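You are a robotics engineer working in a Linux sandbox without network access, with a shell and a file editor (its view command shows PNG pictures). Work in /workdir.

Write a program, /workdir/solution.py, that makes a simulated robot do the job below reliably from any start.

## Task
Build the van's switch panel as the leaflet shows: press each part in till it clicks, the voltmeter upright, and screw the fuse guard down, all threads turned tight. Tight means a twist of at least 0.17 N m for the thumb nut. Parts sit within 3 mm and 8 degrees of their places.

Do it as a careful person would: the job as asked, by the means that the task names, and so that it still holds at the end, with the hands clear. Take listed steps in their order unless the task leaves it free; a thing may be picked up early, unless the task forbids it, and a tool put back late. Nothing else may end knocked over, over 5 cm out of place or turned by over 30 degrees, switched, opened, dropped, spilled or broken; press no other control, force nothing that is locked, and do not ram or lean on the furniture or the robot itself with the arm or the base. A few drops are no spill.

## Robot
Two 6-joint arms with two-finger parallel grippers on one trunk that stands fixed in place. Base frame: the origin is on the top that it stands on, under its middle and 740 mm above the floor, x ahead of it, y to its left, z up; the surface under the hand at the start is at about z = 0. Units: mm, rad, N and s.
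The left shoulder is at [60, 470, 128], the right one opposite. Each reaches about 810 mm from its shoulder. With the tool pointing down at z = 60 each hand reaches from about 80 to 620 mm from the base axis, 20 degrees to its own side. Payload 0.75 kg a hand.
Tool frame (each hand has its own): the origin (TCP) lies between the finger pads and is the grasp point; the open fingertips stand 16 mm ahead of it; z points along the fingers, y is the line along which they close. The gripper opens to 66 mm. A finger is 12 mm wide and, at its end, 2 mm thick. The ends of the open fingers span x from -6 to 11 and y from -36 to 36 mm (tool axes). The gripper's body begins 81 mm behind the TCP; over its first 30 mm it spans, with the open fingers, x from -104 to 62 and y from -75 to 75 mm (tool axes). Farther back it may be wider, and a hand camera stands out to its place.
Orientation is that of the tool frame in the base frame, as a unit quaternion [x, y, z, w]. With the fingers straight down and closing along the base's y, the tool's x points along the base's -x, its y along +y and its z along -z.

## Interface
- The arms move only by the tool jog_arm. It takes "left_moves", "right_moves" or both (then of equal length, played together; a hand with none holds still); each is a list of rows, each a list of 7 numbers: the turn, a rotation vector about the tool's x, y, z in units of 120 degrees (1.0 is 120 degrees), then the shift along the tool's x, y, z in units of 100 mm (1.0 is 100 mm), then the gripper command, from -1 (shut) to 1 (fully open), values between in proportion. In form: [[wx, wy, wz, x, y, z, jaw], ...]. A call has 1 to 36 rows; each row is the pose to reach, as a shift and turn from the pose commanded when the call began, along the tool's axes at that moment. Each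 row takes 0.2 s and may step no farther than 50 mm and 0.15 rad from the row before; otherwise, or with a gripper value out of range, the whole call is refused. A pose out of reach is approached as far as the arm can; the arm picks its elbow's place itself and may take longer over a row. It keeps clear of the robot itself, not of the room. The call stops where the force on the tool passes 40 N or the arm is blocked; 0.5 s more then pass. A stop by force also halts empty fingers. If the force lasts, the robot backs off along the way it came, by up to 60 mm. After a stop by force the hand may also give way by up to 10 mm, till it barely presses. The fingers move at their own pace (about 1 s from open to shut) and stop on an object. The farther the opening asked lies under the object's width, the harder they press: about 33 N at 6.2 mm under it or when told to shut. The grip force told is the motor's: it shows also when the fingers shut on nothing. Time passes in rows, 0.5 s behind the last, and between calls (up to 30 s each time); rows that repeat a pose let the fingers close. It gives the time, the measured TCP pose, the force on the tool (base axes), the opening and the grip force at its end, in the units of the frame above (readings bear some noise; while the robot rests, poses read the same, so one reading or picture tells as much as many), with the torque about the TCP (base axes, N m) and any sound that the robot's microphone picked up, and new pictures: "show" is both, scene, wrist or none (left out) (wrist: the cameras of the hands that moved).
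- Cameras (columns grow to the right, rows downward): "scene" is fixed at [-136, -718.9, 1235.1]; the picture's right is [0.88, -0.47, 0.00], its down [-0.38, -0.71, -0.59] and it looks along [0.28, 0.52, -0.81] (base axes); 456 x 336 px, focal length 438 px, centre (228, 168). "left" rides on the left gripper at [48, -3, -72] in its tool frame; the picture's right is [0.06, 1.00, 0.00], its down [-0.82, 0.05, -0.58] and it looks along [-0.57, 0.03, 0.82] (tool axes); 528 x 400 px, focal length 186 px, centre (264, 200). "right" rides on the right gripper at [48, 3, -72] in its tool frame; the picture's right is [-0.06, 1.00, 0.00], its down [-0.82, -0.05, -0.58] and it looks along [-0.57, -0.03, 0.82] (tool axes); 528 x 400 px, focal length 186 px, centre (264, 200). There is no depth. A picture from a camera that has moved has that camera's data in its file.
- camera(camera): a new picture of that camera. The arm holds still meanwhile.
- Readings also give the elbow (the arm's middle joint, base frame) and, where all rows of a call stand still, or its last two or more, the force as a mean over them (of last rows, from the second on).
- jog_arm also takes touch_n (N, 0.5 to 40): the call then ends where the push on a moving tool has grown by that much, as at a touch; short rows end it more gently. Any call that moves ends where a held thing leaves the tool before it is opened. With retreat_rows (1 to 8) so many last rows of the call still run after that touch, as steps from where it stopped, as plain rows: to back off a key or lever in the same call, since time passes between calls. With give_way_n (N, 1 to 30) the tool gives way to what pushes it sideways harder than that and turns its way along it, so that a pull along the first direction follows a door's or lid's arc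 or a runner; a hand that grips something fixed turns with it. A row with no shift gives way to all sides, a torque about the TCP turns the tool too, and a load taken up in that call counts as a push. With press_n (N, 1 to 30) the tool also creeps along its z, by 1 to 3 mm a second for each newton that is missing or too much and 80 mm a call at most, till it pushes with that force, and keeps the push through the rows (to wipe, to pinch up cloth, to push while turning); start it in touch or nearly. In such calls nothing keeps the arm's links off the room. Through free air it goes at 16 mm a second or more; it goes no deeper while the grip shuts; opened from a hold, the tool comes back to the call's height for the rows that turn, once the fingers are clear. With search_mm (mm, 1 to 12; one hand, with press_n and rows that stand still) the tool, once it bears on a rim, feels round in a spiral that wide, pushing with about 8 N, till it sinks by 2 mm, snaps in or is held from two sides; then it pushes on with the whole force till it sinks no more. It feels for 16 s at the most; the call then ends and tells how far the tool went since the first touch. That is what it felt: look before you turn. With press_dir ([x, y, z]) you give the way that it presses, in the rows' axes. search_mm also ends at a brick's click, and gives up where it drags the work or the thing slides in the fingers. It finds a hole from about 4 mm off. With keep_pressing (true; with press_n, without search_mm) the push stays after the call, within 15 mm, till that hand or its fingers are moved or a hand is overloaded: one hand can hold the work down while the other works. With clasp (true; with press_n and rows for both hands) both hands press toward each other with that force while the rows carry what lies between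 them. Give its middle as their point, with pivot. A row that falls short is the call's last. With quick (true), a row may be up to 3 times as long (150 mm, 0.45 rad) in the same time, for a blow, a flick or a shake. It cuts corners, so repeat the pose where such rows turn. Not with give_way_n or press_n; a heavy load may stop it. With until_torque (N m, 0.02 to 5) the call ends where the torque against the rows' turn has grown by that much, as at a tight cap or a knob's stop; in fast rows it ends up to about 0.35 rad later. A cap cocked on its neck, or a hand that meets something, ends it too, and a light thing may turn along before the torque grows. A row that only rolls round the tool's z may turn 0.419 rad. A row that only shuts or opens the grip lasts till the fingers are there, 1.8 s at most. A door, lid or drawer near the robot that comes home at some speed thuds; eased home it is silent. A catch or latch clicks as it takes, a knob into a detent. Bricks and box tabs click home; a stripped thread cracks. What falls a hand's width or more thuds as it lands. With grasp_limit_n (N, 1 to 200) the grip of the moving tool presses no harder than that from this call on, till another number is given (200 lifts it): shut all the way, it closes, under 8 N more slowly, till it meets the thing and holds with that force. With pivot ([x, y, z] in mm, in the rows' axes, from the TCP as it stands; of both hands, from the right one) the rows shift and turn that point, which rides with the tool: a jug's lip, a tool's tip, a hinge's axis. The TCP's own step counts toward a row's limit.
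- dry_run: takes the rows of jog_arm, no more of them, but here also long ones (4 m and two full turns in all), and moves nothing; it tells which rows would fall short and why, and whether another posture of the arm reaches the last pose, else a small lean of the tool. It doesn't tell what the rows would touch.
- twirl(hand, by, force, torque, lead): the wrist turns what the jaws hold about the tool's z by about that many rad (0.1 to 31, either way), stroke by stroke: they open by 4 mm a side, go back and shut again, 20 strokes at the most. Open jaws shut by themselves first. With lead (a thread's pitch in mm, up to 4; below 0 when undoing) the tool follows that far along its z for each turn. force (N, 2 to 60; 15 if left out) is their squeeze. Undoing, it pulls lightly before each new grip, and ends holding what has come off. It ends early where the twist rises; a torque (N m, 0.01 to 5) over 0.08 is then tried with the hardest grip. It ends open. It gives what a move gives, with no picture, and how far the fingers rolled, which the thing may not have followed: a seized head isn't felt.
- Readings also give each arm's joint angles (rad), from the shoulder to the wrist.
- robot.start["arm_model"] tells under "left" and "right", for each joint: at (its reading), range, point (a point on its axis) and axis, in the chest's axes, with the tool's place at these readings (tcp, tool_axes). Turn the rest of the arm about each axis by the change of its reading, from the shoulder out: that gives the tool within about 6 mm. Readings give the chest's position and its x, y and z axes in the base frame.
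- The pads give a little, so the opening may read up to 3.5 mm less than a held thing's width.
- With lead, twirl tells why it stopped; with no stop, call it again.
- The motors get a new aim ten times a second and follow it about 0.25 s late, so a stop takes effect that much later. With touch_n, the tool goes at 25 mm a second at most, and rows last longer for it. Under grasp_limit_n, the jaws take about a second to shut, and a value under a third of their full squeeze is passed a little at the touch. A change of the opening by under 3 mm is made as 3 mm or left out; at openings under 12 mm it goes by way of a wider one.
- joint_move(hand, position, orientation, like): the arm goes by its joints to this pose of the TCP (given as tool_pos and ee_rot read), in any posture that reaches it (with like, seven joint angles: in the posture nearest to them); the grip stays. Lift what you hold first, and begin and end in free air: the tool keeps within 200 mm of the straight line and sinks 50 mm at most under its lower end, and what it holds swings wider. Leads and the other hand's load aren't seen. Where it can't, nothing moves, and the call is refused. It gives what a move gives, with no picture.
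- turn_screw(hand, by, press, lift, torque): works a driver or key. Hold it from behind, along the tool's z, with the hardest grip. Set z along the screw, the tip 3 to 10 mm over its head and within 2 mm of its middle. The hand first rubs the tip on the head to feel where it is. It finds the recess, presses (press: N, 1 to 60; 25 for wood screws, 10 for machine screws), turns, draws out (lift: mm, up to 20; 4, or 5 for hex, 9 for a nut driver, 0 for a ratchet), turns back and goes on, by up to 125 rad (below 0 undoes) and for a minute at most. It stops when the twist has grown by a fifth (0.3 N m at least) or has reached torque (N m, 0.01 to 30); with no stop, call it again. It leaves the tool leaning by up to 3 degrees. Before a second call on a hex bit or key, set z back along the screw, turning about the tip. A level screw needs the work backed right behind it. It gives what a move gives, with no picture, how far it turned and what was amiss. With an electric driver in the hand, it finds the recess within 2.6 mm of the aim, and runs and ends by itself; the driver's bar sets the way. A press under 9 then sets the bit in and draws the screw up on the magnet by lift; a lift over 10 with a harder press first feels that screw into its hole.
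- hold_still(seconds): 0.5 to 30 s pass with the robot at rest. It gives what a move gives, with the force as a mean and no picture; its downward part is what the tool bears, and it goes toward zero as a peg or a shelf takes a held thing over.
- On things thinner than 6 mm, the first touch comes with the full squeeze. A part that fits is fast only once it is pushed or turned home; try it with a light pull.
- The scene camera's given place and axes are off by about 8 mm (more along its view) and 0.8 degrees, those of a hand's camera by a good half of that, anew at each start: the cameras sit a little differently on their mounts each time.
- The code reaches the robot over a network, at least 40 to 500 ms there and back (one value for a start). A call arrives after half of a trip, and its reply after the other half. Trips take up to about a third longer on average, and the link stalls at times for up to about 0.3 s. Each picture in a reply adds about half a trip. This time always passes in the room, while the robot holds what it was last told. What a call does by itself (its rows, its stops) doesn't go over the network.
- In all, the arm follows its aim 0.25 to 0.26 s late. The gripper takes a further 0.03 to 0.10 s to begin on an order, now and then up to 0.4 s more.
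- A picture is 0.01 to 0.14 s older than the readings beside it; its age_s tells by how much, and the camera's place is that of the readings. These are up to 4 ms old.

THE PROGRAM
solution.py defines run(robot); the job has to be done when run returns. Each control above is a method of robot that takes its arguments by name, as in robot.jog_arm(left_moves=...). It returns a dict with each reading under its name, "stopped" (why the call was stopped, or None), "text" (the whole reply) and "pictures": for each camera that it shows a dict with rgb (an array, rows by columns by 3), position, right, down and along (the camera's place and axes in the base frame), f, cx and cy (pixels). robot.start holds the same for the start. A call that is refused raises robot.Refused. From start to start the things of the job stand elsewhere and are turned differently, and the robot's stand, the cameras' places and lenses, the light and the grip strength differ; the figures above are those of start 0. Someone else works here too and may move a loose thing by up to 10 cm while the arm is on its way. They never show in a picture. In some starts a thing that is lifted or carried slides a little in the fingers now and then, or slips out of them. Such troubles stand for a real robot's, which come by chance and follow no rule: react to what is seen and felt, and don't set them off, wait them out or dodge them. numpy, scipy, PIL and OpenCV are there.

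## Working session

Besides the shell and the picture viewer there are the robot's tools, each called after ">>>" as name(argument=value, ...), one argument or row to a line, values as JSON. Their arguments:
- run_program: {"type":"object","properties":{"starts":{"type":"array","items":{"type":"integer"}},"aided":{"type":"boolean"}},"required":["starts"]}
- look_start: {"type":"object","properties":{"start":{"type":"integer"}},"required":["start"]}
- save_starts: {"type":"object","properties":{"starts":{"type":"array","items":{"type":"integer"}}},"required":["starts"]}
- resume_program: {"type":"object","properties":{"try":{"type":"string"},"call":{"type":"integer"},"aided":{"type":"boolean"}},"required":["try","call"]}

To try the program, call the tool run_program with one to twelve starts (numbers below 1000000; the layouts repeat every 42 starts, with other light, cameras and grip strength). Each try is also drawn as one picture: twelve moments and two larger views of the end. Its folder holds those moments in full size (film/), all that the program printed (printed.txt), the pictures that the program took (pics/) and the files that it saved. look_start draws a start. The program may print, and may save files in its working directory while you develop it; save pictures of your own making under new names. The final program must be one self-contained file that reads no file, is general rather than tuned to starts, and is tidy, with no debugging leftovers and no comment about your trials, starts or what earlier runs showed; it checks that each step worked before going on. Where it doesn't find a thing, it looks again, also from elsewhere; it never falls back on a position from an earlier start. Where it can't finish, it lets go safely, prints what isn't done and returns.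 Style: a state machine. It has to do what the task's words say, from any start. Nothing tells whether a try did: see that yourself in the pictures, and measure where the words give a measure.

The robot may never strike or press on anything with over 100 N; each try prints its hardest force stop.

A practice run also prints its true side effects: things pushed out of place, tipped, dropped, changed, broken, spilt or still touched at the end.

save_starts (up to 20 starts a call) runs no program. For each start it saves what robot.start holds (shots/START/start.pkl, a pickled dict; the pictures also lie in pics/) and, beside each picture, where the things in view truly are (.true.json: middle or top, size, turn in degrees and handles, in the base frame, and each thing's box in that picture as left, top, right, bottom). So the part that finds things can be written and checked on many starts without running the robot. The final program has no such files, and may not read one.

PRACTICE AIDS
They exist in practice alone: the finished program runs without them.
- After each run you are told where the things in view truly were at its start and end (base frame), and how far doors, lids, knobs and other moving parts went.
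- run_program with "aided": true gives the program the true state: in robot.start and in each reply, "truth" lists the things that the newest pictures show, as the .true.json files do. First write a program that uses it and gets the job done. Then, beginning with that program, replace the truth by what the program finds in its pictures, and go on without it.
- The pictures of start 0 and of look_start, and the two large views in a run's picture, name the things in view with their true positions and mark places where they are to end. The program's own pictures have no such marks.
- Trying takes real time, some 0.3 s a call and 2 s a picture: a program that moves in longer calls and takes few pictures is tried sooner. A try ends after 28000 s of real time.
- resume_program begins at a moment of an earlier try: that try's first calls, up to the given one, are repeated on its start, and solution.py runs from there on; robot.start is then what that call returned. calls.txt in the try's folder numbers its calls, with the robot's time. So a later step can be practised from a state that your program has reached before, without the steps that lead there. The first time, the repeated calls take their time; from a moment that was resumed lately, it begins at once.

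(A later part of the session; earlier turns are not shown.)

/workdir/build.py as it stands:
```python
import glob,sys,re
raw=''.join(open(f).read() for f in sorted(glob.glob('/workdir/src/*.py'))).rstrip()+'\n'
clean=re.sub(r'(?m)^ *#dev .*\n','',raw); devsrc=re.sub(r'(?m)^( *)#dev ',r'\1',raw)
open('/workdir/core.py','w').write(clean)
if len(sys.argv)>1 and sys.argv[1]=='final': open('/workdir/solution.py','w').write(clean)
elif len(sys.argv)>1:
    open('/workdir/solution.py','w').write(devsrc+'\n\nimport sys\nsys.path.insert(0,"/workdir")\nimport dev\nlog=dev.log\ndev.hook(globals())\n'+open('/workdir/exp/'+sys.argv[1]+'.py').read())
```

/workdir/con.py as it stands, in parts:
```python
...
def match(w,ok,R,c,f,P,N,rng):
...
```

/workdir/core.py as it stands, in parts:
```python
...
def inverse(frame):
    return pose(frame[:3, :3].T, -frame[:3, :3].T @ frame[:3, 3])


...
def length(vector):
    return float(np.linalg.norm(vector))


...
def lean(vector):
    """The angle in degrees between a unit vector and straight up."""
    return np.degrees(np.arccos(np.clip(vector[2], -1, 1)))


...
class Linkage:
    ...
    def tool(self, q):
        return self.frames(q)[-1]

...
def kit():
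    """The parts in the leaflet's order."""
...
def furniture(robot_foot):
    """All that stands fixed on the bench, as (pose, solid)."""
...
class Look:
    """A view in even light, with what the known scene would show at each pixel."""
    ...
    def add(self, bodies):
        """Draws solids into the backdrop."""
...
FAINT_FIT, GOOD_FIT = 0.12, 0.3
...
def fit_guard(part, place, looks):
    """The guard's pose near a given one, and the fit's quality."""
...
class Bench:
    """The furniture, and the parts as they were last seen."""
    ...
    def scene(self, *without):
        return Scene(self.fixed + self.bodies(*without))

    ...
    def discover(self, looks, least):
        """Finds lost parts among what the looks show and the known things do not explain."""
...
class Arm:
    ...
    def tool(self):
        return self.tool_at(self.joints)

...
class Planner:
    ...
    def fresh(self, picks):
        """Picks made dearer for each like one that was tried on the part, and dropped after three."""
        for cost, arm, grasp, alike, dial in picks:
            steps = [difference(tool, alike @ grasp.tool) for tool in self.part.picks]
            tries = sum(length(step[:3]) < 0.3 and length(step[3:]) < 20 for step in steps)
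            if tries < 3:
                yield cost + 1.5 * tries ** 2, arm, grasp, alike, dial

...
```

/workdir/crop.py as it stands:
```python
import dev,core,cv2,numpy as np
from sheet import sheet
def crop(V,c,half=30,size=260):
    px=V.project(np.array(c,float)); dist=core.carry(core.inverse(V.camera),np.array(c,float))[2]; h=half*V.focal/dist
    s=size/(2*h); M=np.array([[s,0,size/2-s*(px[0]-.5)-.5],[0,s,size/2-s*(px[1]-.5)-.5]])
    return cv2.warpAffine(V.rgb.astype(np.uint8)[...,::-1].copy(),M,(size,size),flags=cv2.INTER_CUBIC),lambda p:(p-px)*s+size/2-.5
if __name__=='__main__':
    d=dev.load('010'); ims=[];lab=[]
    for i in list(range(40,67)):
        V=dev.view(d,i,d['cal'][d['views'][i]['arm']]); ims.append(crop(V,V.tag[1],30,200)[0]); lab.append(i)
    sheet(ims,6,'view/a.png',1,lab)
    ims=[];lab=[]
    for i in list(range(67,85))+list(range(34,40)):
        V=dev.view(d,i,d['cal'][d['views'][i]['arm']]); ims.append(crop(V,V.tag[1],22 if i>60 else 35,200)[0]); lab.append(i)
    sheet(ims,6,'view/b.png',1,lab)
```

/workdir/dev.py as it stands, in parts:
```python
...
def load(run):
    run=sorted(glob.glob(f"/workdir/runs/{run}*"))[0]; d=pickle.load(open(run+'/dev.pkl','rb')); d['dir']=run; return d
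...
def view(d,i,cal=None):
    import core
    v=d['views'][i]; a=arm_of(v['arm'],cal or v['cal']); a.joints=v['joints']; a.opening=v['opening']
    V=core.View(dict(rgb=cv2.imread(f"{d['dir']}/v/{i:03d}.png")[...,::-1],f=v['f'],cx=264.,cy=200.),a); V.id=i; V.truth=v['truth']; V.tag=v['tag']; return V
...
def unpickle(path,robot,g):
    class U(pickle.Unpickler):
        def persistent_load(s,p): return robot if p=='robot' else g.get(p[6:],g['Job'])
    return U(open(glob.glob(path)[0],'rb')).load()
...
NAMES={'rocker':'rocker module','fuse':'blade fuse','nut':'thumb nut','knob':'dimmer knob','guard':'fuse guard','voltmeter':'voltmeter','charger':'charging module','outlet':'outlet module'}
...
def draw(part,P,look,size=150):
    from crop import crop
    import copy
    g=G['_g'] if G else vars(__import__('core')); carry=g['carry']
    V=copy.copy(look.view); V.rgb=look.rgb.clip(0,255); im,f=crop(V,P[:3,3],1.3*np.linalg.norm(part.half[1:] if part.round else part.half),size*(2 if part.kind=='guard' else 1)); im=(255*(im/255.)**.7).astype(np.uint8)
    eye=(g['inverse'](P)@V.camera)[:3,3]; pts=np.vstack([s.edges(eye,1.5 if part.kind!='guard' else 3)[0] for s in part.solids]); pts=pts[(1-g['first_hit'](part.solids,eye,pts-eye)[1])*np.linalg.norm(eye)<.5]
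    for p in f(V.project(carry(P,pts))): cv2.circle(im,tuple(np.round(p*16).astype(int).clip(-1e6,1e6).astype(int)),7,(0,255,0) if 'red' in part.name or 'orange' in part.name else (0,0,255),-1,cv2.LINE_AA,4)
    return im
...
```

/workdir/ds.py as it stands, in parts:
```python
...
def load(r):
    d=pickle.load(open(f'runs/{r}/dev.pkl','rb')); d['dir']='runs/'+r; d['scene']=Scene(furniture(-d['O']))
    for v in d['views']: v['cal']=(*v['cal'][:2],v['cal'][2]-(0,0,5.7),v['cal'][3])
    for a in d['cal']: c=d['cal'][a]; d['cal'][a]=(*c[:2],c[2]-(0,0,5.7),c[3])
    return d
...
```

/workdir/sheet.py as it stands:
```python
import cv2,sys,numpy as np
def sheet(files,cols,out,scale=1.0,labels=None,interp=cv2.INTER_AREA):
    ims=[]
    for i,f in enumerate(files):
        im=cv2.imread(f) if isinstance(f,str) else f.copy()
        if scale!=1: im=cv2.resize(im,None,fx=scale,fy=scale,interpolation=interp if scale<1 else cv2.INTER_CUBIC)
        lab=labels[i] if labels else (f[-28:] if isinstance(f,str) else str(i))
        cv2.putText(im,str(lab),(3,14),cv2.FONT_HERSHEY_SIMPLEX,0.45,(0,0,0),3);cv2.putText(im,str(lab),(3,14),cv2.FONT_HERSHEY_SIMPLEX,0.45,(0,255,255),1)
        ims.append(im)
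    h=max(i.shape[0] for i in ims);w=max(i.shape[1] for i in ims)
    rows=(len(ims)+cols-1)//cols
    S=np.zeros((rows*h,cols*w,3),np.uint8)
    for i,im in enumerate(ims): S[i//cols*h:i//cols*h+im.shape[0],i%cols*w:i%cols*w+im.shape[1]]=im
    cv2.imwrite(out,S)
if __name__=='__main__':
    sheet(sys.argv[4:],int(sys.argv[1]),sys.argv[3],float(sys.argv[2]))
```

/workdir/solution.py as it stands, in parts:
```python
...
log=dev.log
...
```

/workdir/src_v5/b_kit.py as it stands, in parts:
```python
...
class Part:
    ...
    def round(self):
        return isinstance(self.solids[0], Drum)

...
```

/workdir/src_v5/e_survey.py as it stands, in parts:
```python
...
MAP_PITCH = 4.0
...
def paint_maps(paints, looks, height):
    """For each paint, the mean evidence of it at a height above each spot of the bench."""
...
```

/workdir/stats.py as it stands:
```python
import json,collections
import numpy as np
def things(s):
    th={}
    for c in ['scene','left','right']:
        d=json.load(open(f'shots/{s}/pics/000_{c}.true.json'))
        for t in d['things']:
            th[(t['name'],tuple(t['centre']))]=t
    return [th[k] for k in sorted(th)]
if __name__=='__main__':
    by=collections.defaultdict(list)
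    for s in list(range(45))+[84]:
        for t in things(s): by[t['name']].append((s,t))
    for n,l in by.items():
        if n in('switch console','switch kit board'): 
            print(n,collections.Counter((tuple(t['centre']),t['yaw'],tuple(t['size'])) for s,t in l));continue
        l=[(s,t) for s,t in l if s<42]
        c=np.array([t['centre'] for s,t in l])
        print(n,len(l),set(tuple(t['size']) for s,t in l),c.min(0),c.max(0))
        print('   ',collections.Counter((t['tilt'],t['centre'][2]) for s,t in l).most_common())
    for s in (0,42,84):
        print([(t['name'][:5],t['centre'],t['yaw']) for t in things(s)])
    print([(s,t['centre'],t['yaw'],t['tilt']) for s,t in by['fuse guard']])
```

View /workdir/view/a.png

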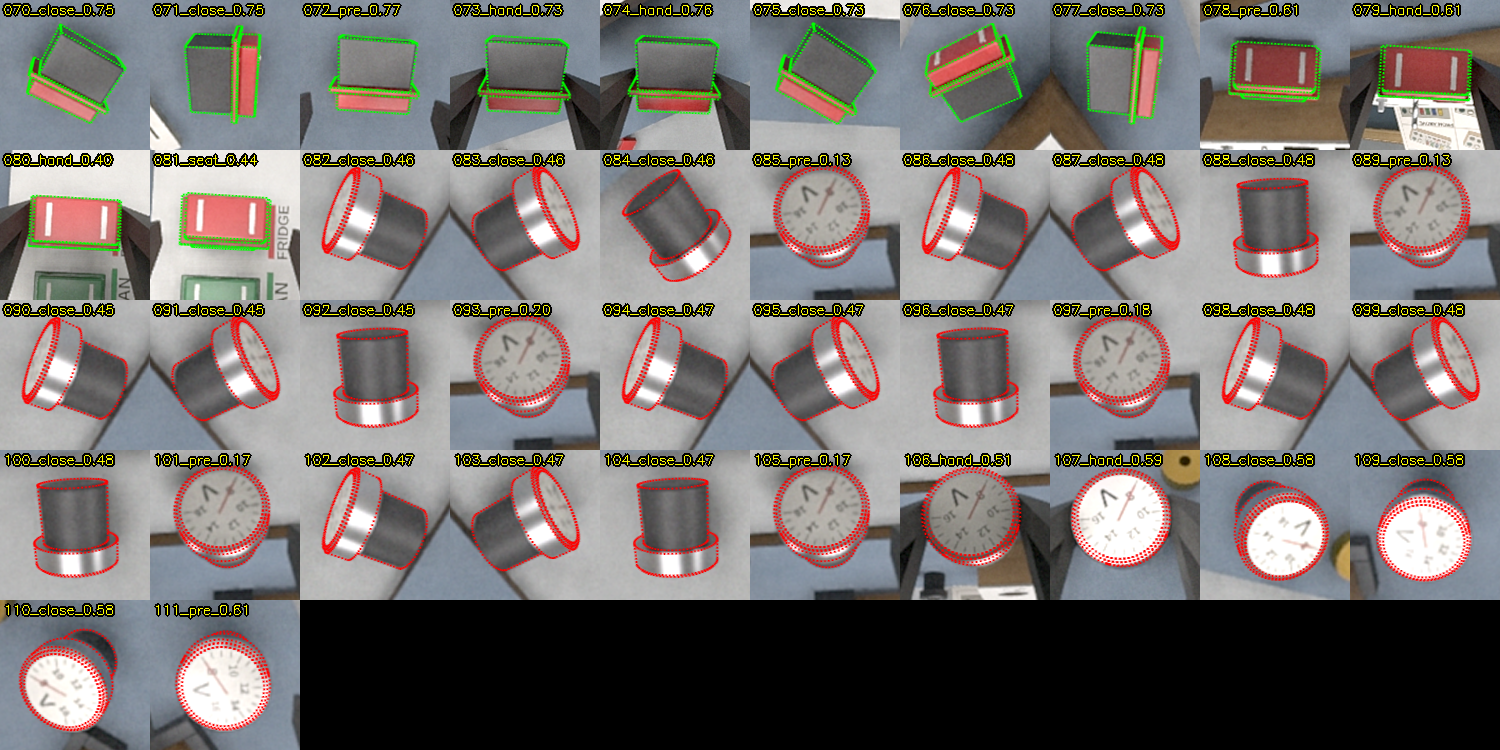

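```bash
cd /workdir && cat > pl.sh <<'EOF'
#!/bin/bash
# pl.sh run "part name" [width] [maxlines]: log lines of one part
awk -v p="[$2]" '/^== /{f=index($0,p)>0} f' runs/$1/log.txt | grep -v "^== \(choose\|decide\|inspect\|recover\)\|^lower\|^dial\|^console\|^put \|^closed\|^at grasp" | sed -E "s/ cpu [0-9]+//; s/stopped in row [0-9]+ \((left|right) hand\): //; s/; the commanded pose is now the measured one//; s/([0-9]\.[0-9])[0-9]+/\1/2g; s/  */ /g; s/\[ /[/g; s/ \]/]/g; s/== ([a-z_]+) \[[a-z ]*\] call/== \1/" | cut -c1-${3:-150} | head -${4:-200}
EOF
chmod +x pl.sh; for s in 40 38 8; do echo "#### $s"; sed -n 1,26p runs/027_start$s/log.txt | grep "found \(volt\|char\|outl\|guard\)\|lost"; done; echo; ./pl.sh 027_start40 voltmeter 130 45; echo; ./pl.sh 027_start38 voltmeter 130 50; python3 - <<'EOF'
from stats import things
import numpy as np
for s in range(42):
    T=things(s); cy=[t['centre'][1] for t in T if t['name']=='switch console'][0]
    L=[(t['name'][:4],(np.array(t['centre'])-(340,cy,0)).round().astype(int).tolist(),t['tilt'],t['yaw']) for t in T if t['name'] in('voltmeter','charging module','outlet module') and t['tilt']>5]
    if L: print(s,L)
EOF
```

```text
#### 40
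found outlet 0.77 [-127.67 -233.33   25.47] 1
found charger 0.66 [-137.31 -145.99   27.22] 2
found guard 0.08 [ 167.38 -122.98   11.29] 1
lost: ['voltmeter', 'guard']
#### 38
found outlet 0.67 [ -22.11 -318.43   25.  ] 1
found charger 0.58 [-129.49 -418.28   26.88] 2
found guard 0.51 [  62.33 -310.62   18.12] 1
lost: ['voltmeter']
#### 8
found charger 0.71 [ -96.46 -462.1    16.12] 80
found voltmeter 0.6 [-128.53   13.99   26.14] 6
found guard 0.72 [ -44.26 -300.81   17.81] 1
lost: ['outlet', 'blue fuse']

== survey 314 t 916.3 view 98
found guard 0.02 [153.7 -143.3 8.7] 0
found guard 0.22 [142.6 -117.2 2.6] 1
lost: ['voltmeter', 'guard']
== survey 337 t 1021.6 view 118
found voltmeter 0.34 [-57.1 -70.5 72.2] 54
found guard 0.1 [147.54 8.5 5.3] 1
lost: ['guard']
== locate 348 t 1071.8 view 128
close v128 q 0.20 [-49.7 -87.2 69.] [7.4 -16.5 -3.2] 2 truth [-182. -352. 16.] yaw 86.0 tilt 81
found guard 0.64 [117.0 13.8 22.4] 9
SETBACK it is not where it was seen
== survey 356 t 1103.7 view 131
found voltmeter 0.3 [-343.82 -29.8 23.3] 130
lost: []
== locate 368 t 1158.0 view 141
close v141 q 0.10 [-342.7 -24.3 24.2] [1.1 5.5 0.9] 130 truth [-182. -352. 16.] yaw 86.0 tilt 81
SETBACK it is not where it was seen
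== survey 379 t 1200.7 view 144
found voltmeter 0.18 [156.4 -203.1 21.8] 33
lost: []
== locate 392 t 1264.3 view 154
close v154 q 0.08 [169.2 -196.2 21.9] [12.7 6.9 0.1] 38 truth [-182. -352. 16.] yaw 86.0 tilt 81
SETBACK it is not where it was seen
== survey 401 t 1301.8 view 157
found voltmeter 0.17 [-304.6 -19.4 21.0] 107
lost: []
== locate 412 t 1353.0 view 167
close v167 q 0.16 [-307. -8.2 25.] [-2.2 11.2 3.9] 136 truth [-182. -352. 16.] yaw 86.0 tilt 81
found voltmeter 0.45 [-178.7 -354.3 15.2] 79
SETBACK it is not where it was seen
== locate 420 t 1381.3 view 170
close v170 q 0.56 [-181. -352.6 15.3] [-2.2 1.7 0.0] 82 truth [-182. -352. 16.] yaw 86.0 tilt 81
== pick 424 t 1399.5 view 173
plan 19.2 right tilt 120 lean 42 True 10.0
pre v173 q 0.42 [-180.8 -352.9 16.4] [-0.0 -0.3 0.0] truth [-182. -352. 16.] yaw 86.0 tilt 81
hand v174 q 0.17 [-179.5 -352.2 46.2] [-0. -0. -0. -0.1 0.0 -0.0] 26.7 truth [-180. -352. 46.] yaw 86.0 tilt 81
decide 17.3 [-195. -40. 17.73] 29.8
== put_down 437 t 1430.0 view 175
hand v175 q 0.59 [-195.5 -40. 36.7] [-0. -0. -0. -0.0 0.0 -0.0] 26.7 truth [-195. -39. 37.] yaw 118.0 tilt 90
== locate 444 t 1450.7 view 176
close v176 q 0.49 [-190.3 -39. 15.4] [4.1 1.7 -1.] 80 truth [-190. -38. 17.] yaw 105.0 tilt 80
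== pick 448 t 1469.5 view 179
plan 4.6 right tilt 45 lean 36 True 10.0
pre v179 q 0.05 [-192.3 -40.5 16.4] [-2.0 -1.6 0.0] truth [-190. -38. 17.] yaw 105.0 tilt 80

== survey 300 t 760.6 view 82
found voltmeter 0.32 [155.4 246.1 20.5] 33
lost: []
== locate 323 t 860.6 view 102
close v102 q 0.08 [175.5 239.8 23.1] [20.0 -6.3 2.5] 57 truth [-28. -460. 16.] yaw 7.0 tilt 81
SETBACK it is not where it was seen
== survey 332 t 899.6 view 105
found voltmeter 0.26 [-57.6 -61.8 71.1] 85
lost: []
== locate 344 t 951.2 view 115
close v115 q 0.22 [-49.8 -88. 70.3] [7.8 -26.1 -0.8] 6 truth [-28. -460. 16.] yaw 7.0 tilt 81
SETBACK it is not where it was seen
== survey 352 t 983.3 view 118
found voltmeter 0.53 [-30.8 -461.1 15.2] 79
lost: []
== locate 364 t 1036.1 view 128
close v128 q 0.45 [-31.2 -460.9 15.5] [-0.3 0.2 0.2] 81 truth [-28. -460. 16.] yaw 7.0 tilt 81
== pick 368 t 1057.9 view 131
plan 4.6 right tilt 45 lean 36 True 10.0
pre v131 q 0.10 [-31.6 -463.4 16.4] [-0.4 -2.4 0.0] truth [-28. -460. 16.] yaw 7.0 tilt 81
SETBACK it does not lie as it did
== locate 375 t 1086.6 view 132
close v132 q 0.46 [-31.3 -461. 15.3] [-0.1 -0.0 -1.0] 80 truth [-28. -460. 16.] yaw 7.0 tilt 81
== pick 379 t 1104.3 view 135
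plan 4.6 right tilt 45 lean 35 True 10.0
pre v135 q 0.07 [-31.7 -463.5 16.4] [-0.4 -2.6 0.0] truth [-28. -460. 16.] yaw 7.0 tilt 81
SETBACK it does not lie as it did
== locate 387 t 1140.2 view 136
close v136 q 0.44 [-31.1 -461. 15.1] [0.0 -0.1 -1.3] 80 truth [-28. -460. 16.] yaw 7.0 tilt 81
== pick 391 t 1157.9 view 139
plan 4.6 right tilt 45 lean 35 True 10.0
pre v139 q 0.09 [-31.7 -463.5 16.4] [-0.5 -2.6 0.0] truth [-28. -460. 16.] yaw 7.0 tilt 81
SETBACK it does not lie as it did
== locate 399 t 1194.0 view 140
close v140 q 0.45 [-31.2 -461. 15.2] [-0.1 -0.1 -1.2] 80 truth [-28. -460. 16.] yaw 7.0 tilt 81
== pick 403 t 1211.7 view 143
plan 4.6 right tilt 45 lean 35 True 10.0
pre v143 q 0.08 [-31.4 -463.5 16.4] [-0.1 -2.6 0.0] truth [-28. -460. 16.] yaw 7.0 tilt 81
SETBACK it does not lie as it did
== locate 411 t 1249.1 view 144
close v144 q 0.45 [-31.2 -460.8 15.7] [0.0 0.0 -0.6] 80 truth [-28. -460. 16.] yaw 7.0 tilt 81
== pick 415 t 1267.8 view 147
plan 4.6 right tilt 45 lean 35 True 10.0
pre v147 q 0.07 [-31.6 -463.1 16.4] [-0.4 -2.2 0.0] truth [-28. -460. 16.] yaw 7.0 tilt 81
SETBACK it does not lie as it did
== locate 423 t 1304.3 view 148
close v148 q 0.46 [-31.1 -461.2 15.2] [0.0 -0.3 -1.2] 80 truth [-28. -460. 16.] yaw 7.0 tilt 81
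== pick 427 t 1322.0 view 151
plan 4.6 right tilt 45 lean 35 True 10.0
pre v151 q 0.09 [-31.7 -463.6 16.4] [-0.5 -2.6 0.0] truth [-28. -460. 16.] yaw 7.0 tilt 81
0 [('char', [163, -269, 17], 80, -89.0)]
3 [('volt', [-177, -151, 16], 81, -85.0)]
5 [('volt', [149, -323, 16], 81, -77.0)]
6 [('outl', [-15, -463, 16], 81, -144.0), ('volt', [165, -278, 16], 81, -98.0)]
8 [('char', [-98, -462, 16], 81, 175.0)]
11 [('volt', [-187, -330, 16], 81, -94.0)]
13 [('volt', [-82, -462, 16], 81, 0.0)]Traceback (most recent call last):
  File "<stdin>", line 4, in <module>
IndexError: list index out of range
```

```bash
cd /workdir && cat t13.py stats.py; ls runs/*/dev.pkl | tr '\n' ' '; python3 - <<'EOF'
from stats import things
import numpy as np
for s in range(42):
    T=things(s); c=[t['centre'][1] for t in T if t['name'] in('switch console','switch kit board')]
    if not c: print(s,'?'); continue
    cy=c[0]
    L=[(t['name'][:4],(np.array(t['centre'])-(340,cy,0)).round().astype(int).tolist(),t['tilt'],round(t['yaw'])) for t in T if t['name'] in('voltmeter','charging module','outlet module') and t['tilt']>5 or t['name']=='fuse guard' and (t['centre'][0]>420 or t['tilt']>3)]
    if L and s>13: print(s,L)
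EOF
```

```text
from ds import *
import time,sys,core
from sheet import sheet
out=[]
for r in RUNS[int(sys.argv[1]):int(sys.argv[2])]:
    d=load(r); t0=time.time(); B=Bench(-d['O']); vs=[v for v in d['views'] if v['tag']=='survey']
    looks=B.looks([dev.view(d,v['id']) for v in vs])
    log=[]; c0=Bench.candidates
    def cand(p,l): f=c0(p,l); log.extend(f); return f
    B.candidates=cand; B.discover(looks)
    T={(t['name'],tuple(t['centre'])):t for v in vs for t in v['truth'] if t['name'] in NAMES}
    s=f'{r} {time.time()-t0:.0f}s '; used=set()
    for p in B.parts:
        if p.place is None: s+=f'\n   LOST {p.name}'; continue
        k=min((k for k in T if NAMES[k[0]].split()[-1] in p.name),key=lambda k:length(k[1]-d['O']-p.place[:3,3]),default=None)
        e=p.place[:3,3]-(k[1]-d['O']) if k else np.ones(3)*999; q=[f[0] for f in log if f[2] is p.place] or [0]; riv=[f[0] for f in log if f[1] is p and length((f[2]-p.place)[:3,3])>25 and p.kind!='nut']
        if length(e)>5 or abs(lean(p.place[:3,2])-T[k]['tilt'])>12 or k in used: s+=f"\n   OFF {p.name} {e} {lean(p.place[:3,2]):.0f} {T[k]['tilt'] if k else None} q{q[0]:.2f}\n"
        else: s+=f" {p.name[:2]}{q[0]:.2f}"+(f"({max(riv):.2f})" if riv else '')
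        if p.kind=='guard': s+=f"[{e} {wrap(np.degrees(heading(p.place[:3,0]))-T[k]['yaw'],180):.1f} {fit_guard(p,p.place,looks)[1]:.2f}]"
        used.add(k)
    print(s,flush=True)
import json,collections
import numpy as np
def things(s):
    th={}
    for c in ['scene','left','right']:
        d=json.load(open(f'shots/{s}/pics/000_{c}.true.json'))
        for t in d['things']:
            th[(t['name'],tuple(t['centre']))]=t
    return [th[k] for k in sorted(th)]
if __name__=='__main__':
    by=collections.defaultdict(list)
    for s in list(range(45))+[84]:
        for t in things(s): by[t['name']].append((s,t))
    for n,l in by.items():
        if n in('switch console','switch kit board'): 
            print(n,collections.Counter((tuple(t['centre']),t['yaw'],tuple(t['size'])) for s,t in l));continue
        l=[(s,t) for s,t in l if s<42]
        c=np.array([t['centre'] for s,t in l])
        print(n,len(l),set(tuple(t['size']) for s,t in l),c.min(0),c.max(0))
        print('   ',collections.Counter((t['tilt'],t['centre'][2]) for s,t in l).most_common())
    for s in (0,42,84):
        print([(t['name'][:5],t['centre'],t['yaw']) for t in things(s)])
    print([(s,t['centre'],t['yaw'],t['tilt']) for s,t in by['fuse guard']])
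runs/010_start0/dev.pkl runs/011_start1/dev.pkl runs/011_start10/dev.pkl runs/012_start10/dev.pkl runs/012_start11/dev.pkl runs/012_start12/dev.pkl runs/012_start2/dev.pkl runs/012_start3/dev.pkl runs/012_start4/dev.pkl runs/012_start5/dev.pkl runs/012_start7/dev.pkl runs/012_start8/dev.pkl runs/012_start9/dev.pkl runs/013_start2/dev.pkl runs/014_start2/dev.pkl runs/019_start2/dev.pkl runs/020_start2/dev.pkl runs/021_start2/dev.pkl runs/022_start0/dev.pkl runs/022_start1/dev.pkl runs/022_start10/dev.pkl runs/022_start2/dev.pkl runs/022_start3/dev.pkl runs/022_start4/dev.pkl runs/022_start5/dev.pkl runs/022_start7/dev.pkl runs/022_start8/dev.pkl runs/022_start9/dev.pkl runs/024_start0/dev.pkl runs/024_start1/dev.pkl runs/024_start10/dev.pkl runs/024_start11/dev.pkl runs/024_start12/dev.pkl runs/024_start2/dev.pkl runs/024_start3/dev.pkl runs/024_start4/dev.pkl runs/024_start5/dev.pkl runs/024_start7/dev.pkl runs/024_start8/dev.pkl runs/024_start9/dev.pkl runs/027_start10/dev.pkl runs/027_start19/dev.pkl runs/027_start26/dev.pkl runs/027_start3/dev.pkl runs/027_start33/dev.pkl runs/027_start38/dev.pkl runs/027_start4/dev.pkl runs/027_start7/dev.pkl runs/027_start8/dev.pkl 15 ?
16 [('char', [4, -462, 16], 81, -8), ('fuse', [128, -326, 18], 0, -31), ('volt', [-173, -325, 16], 81, 84)]
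17 [('outl', [-177, -374, 16], 81, 81)]
18 [('outl', [-111, -461, 17], 80, 2)]
20 [('char', [-128, -459, 16], 81, 40), ('outl', [166, -250, 16], 81, 98)]
21 [('char', [162, -297, 17], 80, -106), ('fuse', [125, -387, 18], 0, -37), ('volt', [-20, -464, 16], 81, -40)]
22 [('fuse', [133, -344, 18], 5, -31)]
23 [('fuse', [112, -363, 18], 0, 168)]
24 [('fuse', [82, -362, 18], 0, 87)]
25 [('volt', [-105, -464, 16], 81, -170)]
26 [('volt', [-186, -347, 16], 81, -53)]
27 [('char', [-178, -257, 16], 81, 86), ('fuse', [86, -338, 18], 0, -125), ('outl', [-188, -336, 16], 81, -76)]
28 [('fuse', [139, -370, 17], 5, -2)]
29 [('fuse', [83, -351, 18], 0, 89), ('volt', [-180, -84, 17], 80, -76)]
30 [('fuse', [133, -337, 18], 5, 153), ('outl', [-189, -155, 16], 81, 131)]
31 [('fuse', [138, -354, 17], 5, 167)]
32 [('fuse', [116, -247, 18], 0, -175)]
34 [('char', [10, -458, 17], 80, 16)]
35 [('outl', [-11, -453, 16], 81, -7), ('volt', [165, -321, 16], 81, 128)]
36 [('fuse', [140, -329, 17], 8, -66)]
38 [('volt', [-28, -460, 16], 81, 7)]
39 [('fuse', [121, -333, 18], 0, 176)]
40 [('fuse', [134, -349, 18], 5, -35), ('volt', [-182, -352, 16], 81, 86)]
41 [('fuse', [126, -299, 18], 0, -159), ('outl', [-189, -288, 16], 81, -79)]
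```

```bash
cd /workdir && cat ds.py | head -20; cat > t60.py <<'EOF'
"""survey test on runs: t60.py run_start ..."""
import os; os.environ['OMP_NUM_THREADS']='1'
from core import *
import dev,time,sys,glob,pickle
from stats import things
def cy_of(s,d):
    for T in [things(s)]+[v['truth'] or [] for v in d['views']]:
        c=[t['centre'][1] for t in T if t['name'] in('switch console','switch kit board')]
        if c: return c[0]
def setup(r):
    d=pickle.load(open(f'runs/{r}/dev.pkl','rb')); d['dir']=f'runs/{r}'; s=int(r.split('start')[1]); O=np.array([340,cy_of(s,d),0])
    vs=[v for v in d['views'] if v['tag']==' survey']; B=Bench(np.mean([[v for v in vs if v['arm']==a][0]['cal'][2] for a in('left','right')],axis=0))
    T={}
    for v in vs[::-1]:
        for t in v['truth']:
            if t['name'] in dev.NAMES.values() and not any(k[0]==t['name'] and length(np.subtract(k[1],t['centre']))<8 for k in T): T[(t['name'],tuple(t['centre']))]=t
    return d,O,B,vs,T
def test(r):
    d,O,B,vs,T=setup(r); t0=time.time()
    looks=B.looks([dev.view(d,v['id']) for v in vs])
    log=[]; c0=B.candidates
    def cand(p,l): f=c0(p,l); log.extend(f); return f
    B.candidates=cand; B.discover(looks,GOOD_FIT)
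    s=f'{r} {time.time()-t0:.0f}s '; used=set(); low=[]
    for p in B.parts:
        nm=dev.NAMES.get(p.kind,dev.NAMES.get(p.name)); ks=[k for k in T if k[0]==nm]
        if p.place is None: s+=f'\n   LOST {p.name} '+str([((k[1]-O).tolist(),T[k]['tilt'],round(max([f[0] for f in log if f[1] is p and length(f[2][:3,3]-k[1]+O)<15],default=-9),2)) for k in ks if not any(o.place is not None and length(o.place[:3,3]-k[1]+O)<12 for o in B.parts)]); continue
        k=min(ks,key=lambda k:length(k[1]-O-p.place[:3,3]),default=None)
        e=p.place[:3,3]-(k[1]-O) if k else np.ones(3)*999; q=[f[0] for f in log if f[2] is p.place] or [fit_guard(p,p.place,looks)[1]]; riv=[f[0] for f in log if f[1] is p and not any(length(f[2][:3,3]-kk[1]+O)<25 for kk in T)]
        if length(e)>7 or abs(lean(p.place[:3,2])-T[k]['tilt'])>14 or k in used: s+=f"\n   OFF {p.name} at {p.place[:3,3].round()} by {e.round()} {lean(p.place[:3,2]):.0f} {T[k]['tilt'] if k else None} q{q[0]:.2f}"
        elif q[0]<0.42 or max(riv,default=0)>q[0]-0.15: low.append(f"{p.name} {q[0]:.2f}"+(f"({max(riv):.2f})" if riv else ''))
        used.add(k)
    return s.replace('s ','s '+', '.join(low),1)
if __name__=='__main__':
    from multiprocessing import Pool
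    R=[os.path.basename(os.path.dirname(x)) for a in sys.argv[1:] for x in sorted(glob.glob(f'runs/{a}/dev.pkl'))]
    with Pool(2) as P:
        for s in P.imap(test,R): print(s,flush=True)
EOF
python3 build.py; time python3 t60.py "027*" 024_start{0,1,2,5,9,11,12}
```

```text
import dev,pickle,glob,numpy as np,cv2,itertools
from core import *
RUNS=['011_start1']+[p.split('/')[1] for p in sorted(glob.glob('runs/012*'))]
NAMES={'rocker module':'rocker','blade fuse':'fuse','voltmeter':'voltmeter','charging module':'charger','outlet module':'outlet','dimmer knob':'knob','thumb nut':'left nut','fuse guard':'guard'}
def load(r):
    d=pickle.load(open(f'runs/{r}/dev.pkl','rb')); d['dir']='runs/'+r; d['scene']=Scene(furniture(-d['O']))
    for v in d['views']: v['cal']=(*v['cal'][:2],v['cal'][2]-(0,0,5.7),v['cal'][3])
    for a in d['cal']: c=d['cal'][a]; d['cal'][a]=(*c[:2],c[2]-(0,0,5.7),c[3])
    return d
def groups(d):
    for k,g in itertools.groupby([v for v in d['views'] if not isinstance(v['tag'],str)],key=lambda v:(v['tag'][0],tuple(v['tag'][1]))):
        g=list(g)
        if k[0] not in NAMES: continue
        now=[t for t in g[-1]['truth'] if t['name']==k[0] and length(np.array(t['centre'])-d['O']-k[1])<2]
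        if now: yield NAMES[k[0]],np.array(k[1],float),now[0],[v['id'] for v in g]
def draw(part,P,look,half=None,size=120):
    from crop import crop
    import copy
    V=copy.copy(look.view); V.rgb=look.rgb.clip(0,255); im,f=crop(V,P[:3,3],half or 1.15*length(part.half[1:] if part.round else part.half),size); im=(255*(im/255.)**.7).astype(np.uint8)
    eye=(inverse(P)@V.camera)[:3,3]; pts=np.vstack([s.edges(eye,1.5)[0] for s in part.solids]); pts=pts[(1-first_hit(part.solids,eye,pts-eye)[1])*length(eye)<.5]
027_start10 27s 
027_start19 29s 
   OFF knob at [ 140. -252.   14.] by [1. 1. 1.] 103 31 q0.64
027_start26 26s 
   LOST voltmeter [([-186.0, -347.0, 16.0], 81, -9)]
027_start3 25s guard 0.40
   LOST voltmeter [([-177.0, -151.0, 16.0], 81, -9)]
027_start33 26s voltmeter 0.42(0.28)
027_start38 26s 
   LOST voltmeter [([-28.0, -460.0, 16.0], 81, -9)]
027_start4 23s 
   OFF red fuse at [-14. 409.  14.] by [ 1. -6.  2.] 113 90 q0.37
027_start7 22s 
   OFF guard at [ 100. -361.   19.] by [ 1. 10.  1.] 1 0 q0.55
027_start8 24s 
   LOST outlet [([121.0, -364.0, 26.0], 0, -9)]
   LOST blue fuse [([21.0, 373.0, 12.0], 90, np.float64(-0.0))]
024_start0 25s 
   LOST blue fuse [([-20.0, 343.0, 12.0], 90, np.float64(-0.11))]
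024_start1 22s 
024_start2 25s 
024_start5 23s 
024_start9 22s 
024_start11 24s 
   LOST voltmeter [([-187.0, -330.0, 16.0], 81, -9)]
024_start12 21s orange fuse 0.35(-0.25)
real	3m20.425s
user	6m28.346s
sys	0m6.387s
```

```bash
cd /workdir && cat > t61.py <<'EOF'
from t60 import *
def show(r,paint,hs,size):
    d,O,B,vs,T=setup(r); looks=B.looks([dev.view(d,v['id']) for v in vs])
    M=np.max([cv2.GaussianBlur(paint_maps(paint,looks,h).max(0).clip(0),(0,0),size/2/MAP_PITCH) for h in hs],axis=0)
    im=cv2.applyColorMap((M.clip(0,1)**.7*255).astype(np.uint8),cv2.COLORMAP_VIRIDIS); im=cv2.resize(im[::-1,::-1],None,fx=2.4,fy=2.4,interpolation=cv2.INTER_NEAREST)
    for k in T:
        p=k[1]-O; cv2.putText(im,k[0][:2],(int((295-(p[1]+590)/4)*2.4)+5,int((150-(p[0]+340)/4)*2.4)),0,.35,(255,255,255),1)
    return im
if __name__=='__main__':
    ims=[show('027_start26',['black','white'],(17,34),17),show('027_start8',['black','white'],(17,34),17),show('027_start26',['clear'],(18,),4),show('027_start8',['blue'],(4,10),9.5)]
    cv2.imwrite('view/a.png',np.vstack([np.hstack(ims[:2]),np.hstack(ims[2:])]))
EOF
python3 t61.py
```

```text
(no output)
```

View /workdir/view/a.png

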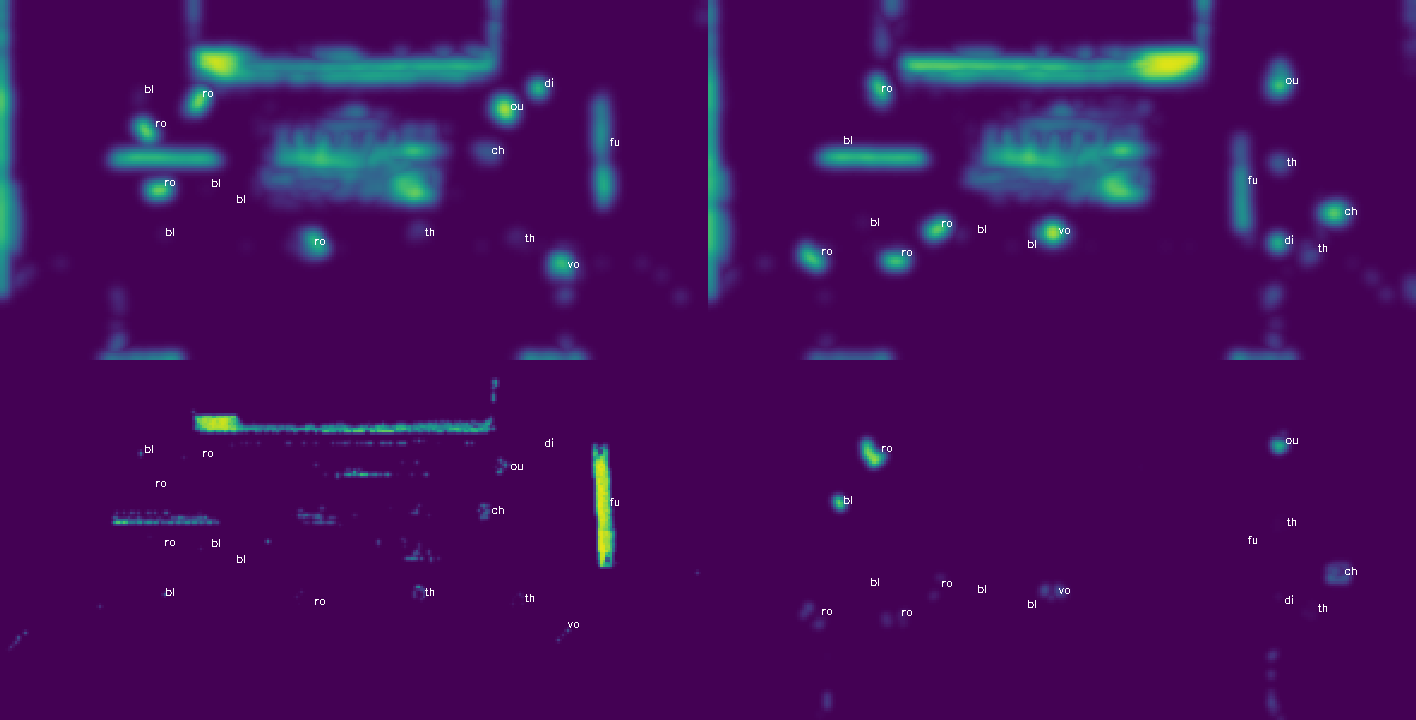

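```bash
cd /workdir; ./pl.sh 027_start7 "red fuse" 190 42 | grep -v "^push"; echo; ./pl.sh 027_start38 "brown fuse" 150 60 | grep -v "^push" | tail -32 | head -22
```

```text
== locate 619 t 1564.2 view 135
close v135 q 0.83 [85.8 284.1 13.] [0.7 -0.4 -1.1] 90 truth [83. 285. 12.] yaw -27.0 tilt 90
== pick 623 t 1583.3 view 138
plan 3.2 left tilt 52 lean 38 True 10.0
pre v138 q 0.75 [85.5 285.2 11.5] [-0.3 1.0 -0.0] truth [83. 285. 12.] yaw -27.0 tilt 90
hand v139 q 0.70 [84. 285.4 40.1] [-0. -0. -0. -0.0 -0.0 0.0] 18.0 truth [83. 285. 40.] yaw -26.0 tilt 90
decide 2.0 [-46. 69. 55.7] 51.975904449940856
== insert 632 t 1598.0 view 140
hand v140 q 0.22 [-42.7 69.7 76.9] [-0.8 0. 0. 0.0 -2.3 6.9] 18.0 truth [-43. 69. 72.] yaw 90.0 tilt 3
SETBACK it has shifted in the fingers
hand v141 q -0.05 [-42.5 71. 106.5] [-0. 0. -0. 0.0 0.0 0.0] 18.0 truth [-42. 70. 102.] yaw 90.0 tilt 4
decide 0.0 [-46. 69. 55.7] 4.329187677002758
== insert 641 t 1622.1 view 142
hand v142 q 0.40 [-45.9 69. 68.7] [0. -0. 0. 0.0 0.1 0.0] 18.0 truth [-51. 68. 65.] yaw 90.0 tilt 45
LAND off -1.6 h 7.5 tips [-1.75 -0.8 7.5] left tilt 4 cam 17
HELD truth [-52. 68. 60.] yaw 90.0 tilt 45
seat v144 q -0.20 [-46.9 69.2 61.] [-0.1 0. -0. 0.2 0.9 5.2] truth [-60. 68. 57.] yaw 90.0 tilt 69
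== locate 657 t 1646.6 view 145
close v145 q 0.44 [-53.3 68.9 56.1] [-5.4 -0.1 -6.9] 83 truth [-60. 68. 57.] yaw 90.0 tilt 69
== pick 661 t 1665.2 view 148
plan 2.1 left tilt 37 lean 46 True 10.0
pre v148 q 0.34 [-53.8 69.2 56.2] [-0.4 0.3 0.1] truth [-60. 68. 57.] yaw 90.0 tilt 69
hand v149 q 0.02 [-54.8 67.5 86.4] [-0. 0. 0. 0. 0.0 -0.0] 18.0 truth [-61. 67. 87.] yaw 90.0 tilt 70
decide 1.0 [-46. 69. 55.7] 37.35711748051844
== insert 674 t 1686.4 view 150
hand v150 q 0.23 [-44.5 70. 69.1] [0. -0. -0. -0. -0.0 0.] 18.0 truth [-42. 70. 76.] yaw -89.0 tilt 153
LAND off 0 h 2.1 tips [0.83 0.6 2.1] left tilt 37 cam 11
HELD truth [-44. 69. 65.] yaw -89.0 tilt 153
seat v152 q 0.40 [-45.1 69. 61.2] [0.0 -0. -0. 0.0 -0.9 5.4] truth [-41. 68. 61.] yaw -90.0 tilt 123
== press 692 t 1715.9 view 153
SETBACK it did not click home
== locate 707 t 1741.1 view 153
close v153 q 0.36 [-41.4 68.7 57.7] [3.6 -0.3 -3.4] 92 truth [-41. 69. 61.] yaw -90.0 tilt 123
== pick 711 t 1759.2 view 156
plan 7.3 left tilt 105 lean 14 True 10.0
pre v156 q 0.24 [-39.9 69.4 57.8] [1.5 0.7 0.0] truth [-41. 69. 61.] yaw -90.0 tilt 123
hand v157 q 0.12 [-40.6 69.7 86.2] [0. 0. 0. -0.0 0.1 -0.1] 18.0 truth [-41. 69. 90.] yaw -93.0 tilt 119
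decide 6.0 [-112. 120. 11.45] 15.1

SETBACK it is not where it was seen
== survey 1065 t 2819.9 view 338
lost: ['brown fuse']
== survey 1088 t 2918.0 view 358
found brown fuse 0.24 [-239.3 -546.7 8.5] 4
lost: []
== locate 1099 t 2964.2 view 368
close v368 q -0.43 [-238.9 -547.3 5.9] [0.4 -0.5 -2.6] 5 truth [-46. 29. 61.] yaw 90.0 tilt 20
SETBACK it is not where it was seen
== survey 1108 t 2991.7 view 371
found brown fuse 0.24 [-305.9 387.8 9.5] 8
lost: []
== locate 1131 t 3092.7 view 391
SHORT left hand out of rea row 13 (row 13: the arm would meet the robot's body; short by 3.0 mm and 0.07 rad) [0.0 0.0 -0.0 0. 0.0 0.1]
SETBACK the left arm fell short of its aim
== locate 1139 t 3111.0 view 392
SHORT left hand out of rea row 5 (row 5: the arm would meet the robot's body; short by 3.0 mm and 0.105 rad) [-0.0 0.0 -0.1 -0.0 0.0 -0.8]
SETBACK the left arm fell short of its aim
== locate 1147 t 3125.1 view 393
SHORT left hand out of rea row 5 (row 5: the arm would meet the robot's body; short by 4.0 mm and 0.105 rad) [-0.0 0.0 -0.1 -0.0 0.0 -0.8]
SETBACK the left arm fell short of its aim
== locate 1155 t 3137.0 view 394
```

```bash
cd /workdir && cat zs.py hh.py t32.py | cut -c1-260; grep -h -B1 "SETBACK it has shifted" runs/027*/log.txt | grep hand | sed -E 's/  */ /g' | cut -c1-160; grep -l "SETBACK it has shifted" runs/027*/log.txt | xargs grep -c "SETBACK it has shifted"; grep "stopped" runs/027_start7/log.txt | sed -n '1p;3p' | cut -c1-330; grep -B3 "at 4[789]" runs/027_start7/log.txt | head -12 | cut -c1-120
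```

```text
# zs.py run ids : zoom on the space between the fingers
import dev,sys,cv2,numpy as np
from core import *
from crop import crop
from sheet import sheet
d=dev.load(sys.argv[1]); ids=eval(sys.argv[2]); half=float(sys.argv[3]) if len(sys.argv)>3 else 20
ims=[(255*(crop(V:=dev.view(d,i),carry(V.tool,(3,0,18)),half,240)[0]/255.)**.7).astype(np.uint8) for i in ids]
sheet(ims,6,'view/a.png',1,list(ids))
# in-hand cases of a run: (view id, part, prior, look, truth centre, tilt, yaw)
import dev,core,glob,pickle,os,re,numpy as np,cv2
from core import *
def cases(run,kinds=('hand',)):
    d=dev.load(run); marks=sorted(int(os.path.basename(f)[:-4]) for f in glob.glob(d['dir']+'/m/*.pkl'))
    for line in open(d['dir']+'/log.txt'):
        m=re.match(r'(\w+) v(\d+) q (\S+).*truth \[(.*)\] yaw (\S+) tilt (\S+)',line)
        if not m or m[1] not in kinds: continue
        i=int(m[2]); call=d['views'][i]['call']; c=max(x for x in marks if x<call)
        job=dev.unpickle(f"{d['dir']}/m/{c}.pkl",None,vars(core))['job']; V=dev.view(d,i)
        part=job.part; fresh=[p for p in kit() if p.name==part.name][0]; fresh.place=part.place
        prior=V.tool@inverse(job.grasp.tool) if m[1]=='hand' else part.place
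        yield i,fresh,prior,Look(V,job.bench.scene(part),True),np.array(m[4].split(),float),float(m[6]),float(m[5]),float(m[3])
from hh import *
import core
bf=core.best_fit; ALL=[]
def spy(part,looks,guesses):
    ALL[:]=[bf(part,looks,[g]) for g in guesses]; return bf(part,looks,guesses)
core.best_fit=spy
for i,part,prior,L,c,tilt,yaw,q0 in cases('021'):
    P,q=fit_in_hand(part,prior,L); k=np.argmax([a[1] for a in ALL])
    print(i,part.name[:8],f'q {q:.2f} k{k} tight {ALL[0][1]:.2f} best other {max(a[1] for a in ALL[1:]):.2f} prior',(prior[:3,3]-c).round(1),'fit',(P[:3,3]-c).round(1),round(lean(prior[:3,2])-tilt),round(lean(P[:3,2])-tilt))
hand v43 q 0.30 [ 33.8 111.9 80.1] [ 0.05 -0.01 0. -0.06 2.5 4.07] 42.8 truth [ 34. 111. 78.] yaw 90.0 tilt 5
hand v128 q 0.20 [-43.9 109.1 66.4] [-0.15 0. 0.01 0.11 -2.43 -1.73] 18.0 truth [-46. 109. 69.] yaw 90.0 tilt 0
hand v163 q 0.31 [-43. 69.4 71.8] [-0.3 -0.01 -0.03 -0.1 -2.55 1.7 ] 18.0 truth [-45. 70. 69.] yaw 87.0 tilt 3
hand v172 q 0.16 [-42.2 69.4 63.7] [-0.17 0. 0.01 -0.02 -3.61 -4.99] 18.0 truth [-47. 68. 70.] yaw 90.0 tilt 1
hand v51 q 0.42 [ 32.7 108.1 77.2] [-0.1 -0.01 -0. 0.06 -0.23 1.49] 42.8 truth [ 34. 109. 77.] yaw 90.0 tilt 1
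hand v134 q 0.16 [-43.4 68.8 66.8] [-0.11 0. 0. 0.06 -2.09 -2.02] 17.8 truth [-45. 69. 69.] yaw 90.0 tilt 0
hand v140 q 0.22 [-42.7 69.7 76.9] [-0.83 0. 0. 0.08 -2.34 6.93] 18.0 truth [-43. 69. 72.] yaw 90.0 tilt 3
hand v158 q 0.33 [-112.1 118.5 36.5] [-0.5 -0.01 -0.01 -0.17 -4.37 -0.82] 18.0 truth [-114. 118. 36.] yaw -90.0 tilt 117
hand v220 q 0.19 [-43.4 107.9 69.9] [-0.29 -0. -0. -0.02 -2.62 0.81] 17.8 truth [-45. 108. 69.] yaw 90.0 tilt 0
runs/027_start10/log.txt:3
runs/027_start3/log.txt:1
runs/027_start33/log.txt:1
runs/027_start38/log.txt:1
runs/027_start4/log.txt:1
runs/027_start7/log.txt:2
runs/027_start8/log.txt:1
reply stopped in row 2 (left hand): it sank and bears again, or is held from two sides; the commanded pose is now the measured one {"left joints allow a turn about the tool's z of": [5.411, -0.524], 'the left tool went since the first touch': [0.0, -0.6, -7.3]} [ 1.  -0.5  1.3] 43.0 [-0.01 -0.   -0.    0.62 -0.49  7.75]
SETBACK the left arm was stopped: stopped in row 3 (left hand): the held thing left the tool; the commanded pose is now the measured one
lost: []
== choose [red fuse] call 900 t 2433.4 cpu 177 view 258
== locate [red fuse] call 900 t 2433.4 cpu 177 view 258
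SETBACK the left arm was stopped: stopped in row 36 (left hand): the force on the tool passed its limit at 48 N (the rea
== recover [red fuse] call 902 t 2445.4 cpu 177 view 258
== choose [red fuse] call 906 t 2452.1 cpu 177 view 258
== locate [red fuse] call 906 t 2452.1 cpu 177 view 258
SETBACK the left arm was stopped: stopped in row 10 (left hand): the force on the tool passed its limit at 47 N (the rea
== recover [red fuse] call 908 t 2456.8 cpu 178 view 258
== choose [red fuse] call 912 t 2463.6 cpu 178 view 258
== locate [red fuse] call 912 t 2463.6 cpu 178 view 258
SETBACK the left arm was stopped: stopped in row 10 (left hand): the force on the tool passed its limit at 48 N (the rea
```

```bash
cd /workdir && grep "at 4[789]" runs/027_start7/log.txt | head -1 | cut -c100-420; grep "found red fuse" runs/027_start7/log.txt | tail -1; cat > t62.py <<'EOF'
"""in-hand fuse fits of runs: caches cases"""
import os; os.environ['OMP_NUM_THREADS']='1'
import dev,core,glob,pickle,re,sys,numpy as np,cv2
from core import *
def cases(run,kinds=('hand',),kind='fuse'):
    d=pickle.load(open(f'runs/{run}/dev.pkl','rb')); d['dir']='runs/'+run; marks=sorted(int(os.path.basename(f)[:-4]) for f in glob.glob(d['dir']+'/m/*.pkl')); st=''
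    G=dict(vars(core)); G['Exp']=core.Job
    for line in open(d['dir']+'/log.txt'):
        if line.startswith('=='): st=line
        m=re.match(r'(\w+) v(\d+) q (\S+).*truth \[(.*)\] yaw (\S+) tilt (\S+)',line)
        if not m or m[1] not in kinds or kind not in st: continue
        i=int(m[2]); call=d['views'][i]['call']; c=max(x for x in marks if x<call)
        job=dev.unpickle(f"{d['dir']}/m/{c}.pkl",None,G)['job']; V=dev.view(d,i)
        part=job.part; fresh=[p for p in kit() if p.name==part.name][0]; fresh.place=part.place
        job.bench.fixed=furniture(np.mean([a.base for a in job.arms],axis=0))
        prior=V.tool@inverse(job.grasp.tool) if m[1]=='hand' else part.place
        yield dict(run=run,i=i,part=fresh,prior=prior,V=V,scene=job.bench.scene(part),c=np.array(m[4].split(),float),tilt=float(m[6]),yaw=float(m[5]),q=float(m[3]),state=st.split()[1],kind=m[1])
RUNS=[os.path.basename(os.path.dirname(x)) for x in sorted(glob.glob('runs/027*/dev.pkl'))]
if __name__=='__main__':
    from sheet import sheet
    ims=[];names=[]
    for r in RUNS:
        for c in cases(r):
            if c['state']=='insert':
                L=Look(c['V'],c['scene'],True); ims.append(dev.draw(c['part'],c['prior'],L,190)); names.append(f"{r[9:]}/{c['i']} q{c['q']} t{c['tilt']:.0f}")
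    sheet(ims,8,'view/a.png',1,names)
EOF
python3 t62.py
```

```text
imit at 48 N (the readings are from after the stop) (hand on the robot's body); the commanded pose is now the measured one
found red fuse 0.3 [-297.17  382.48   11.65] 105
```

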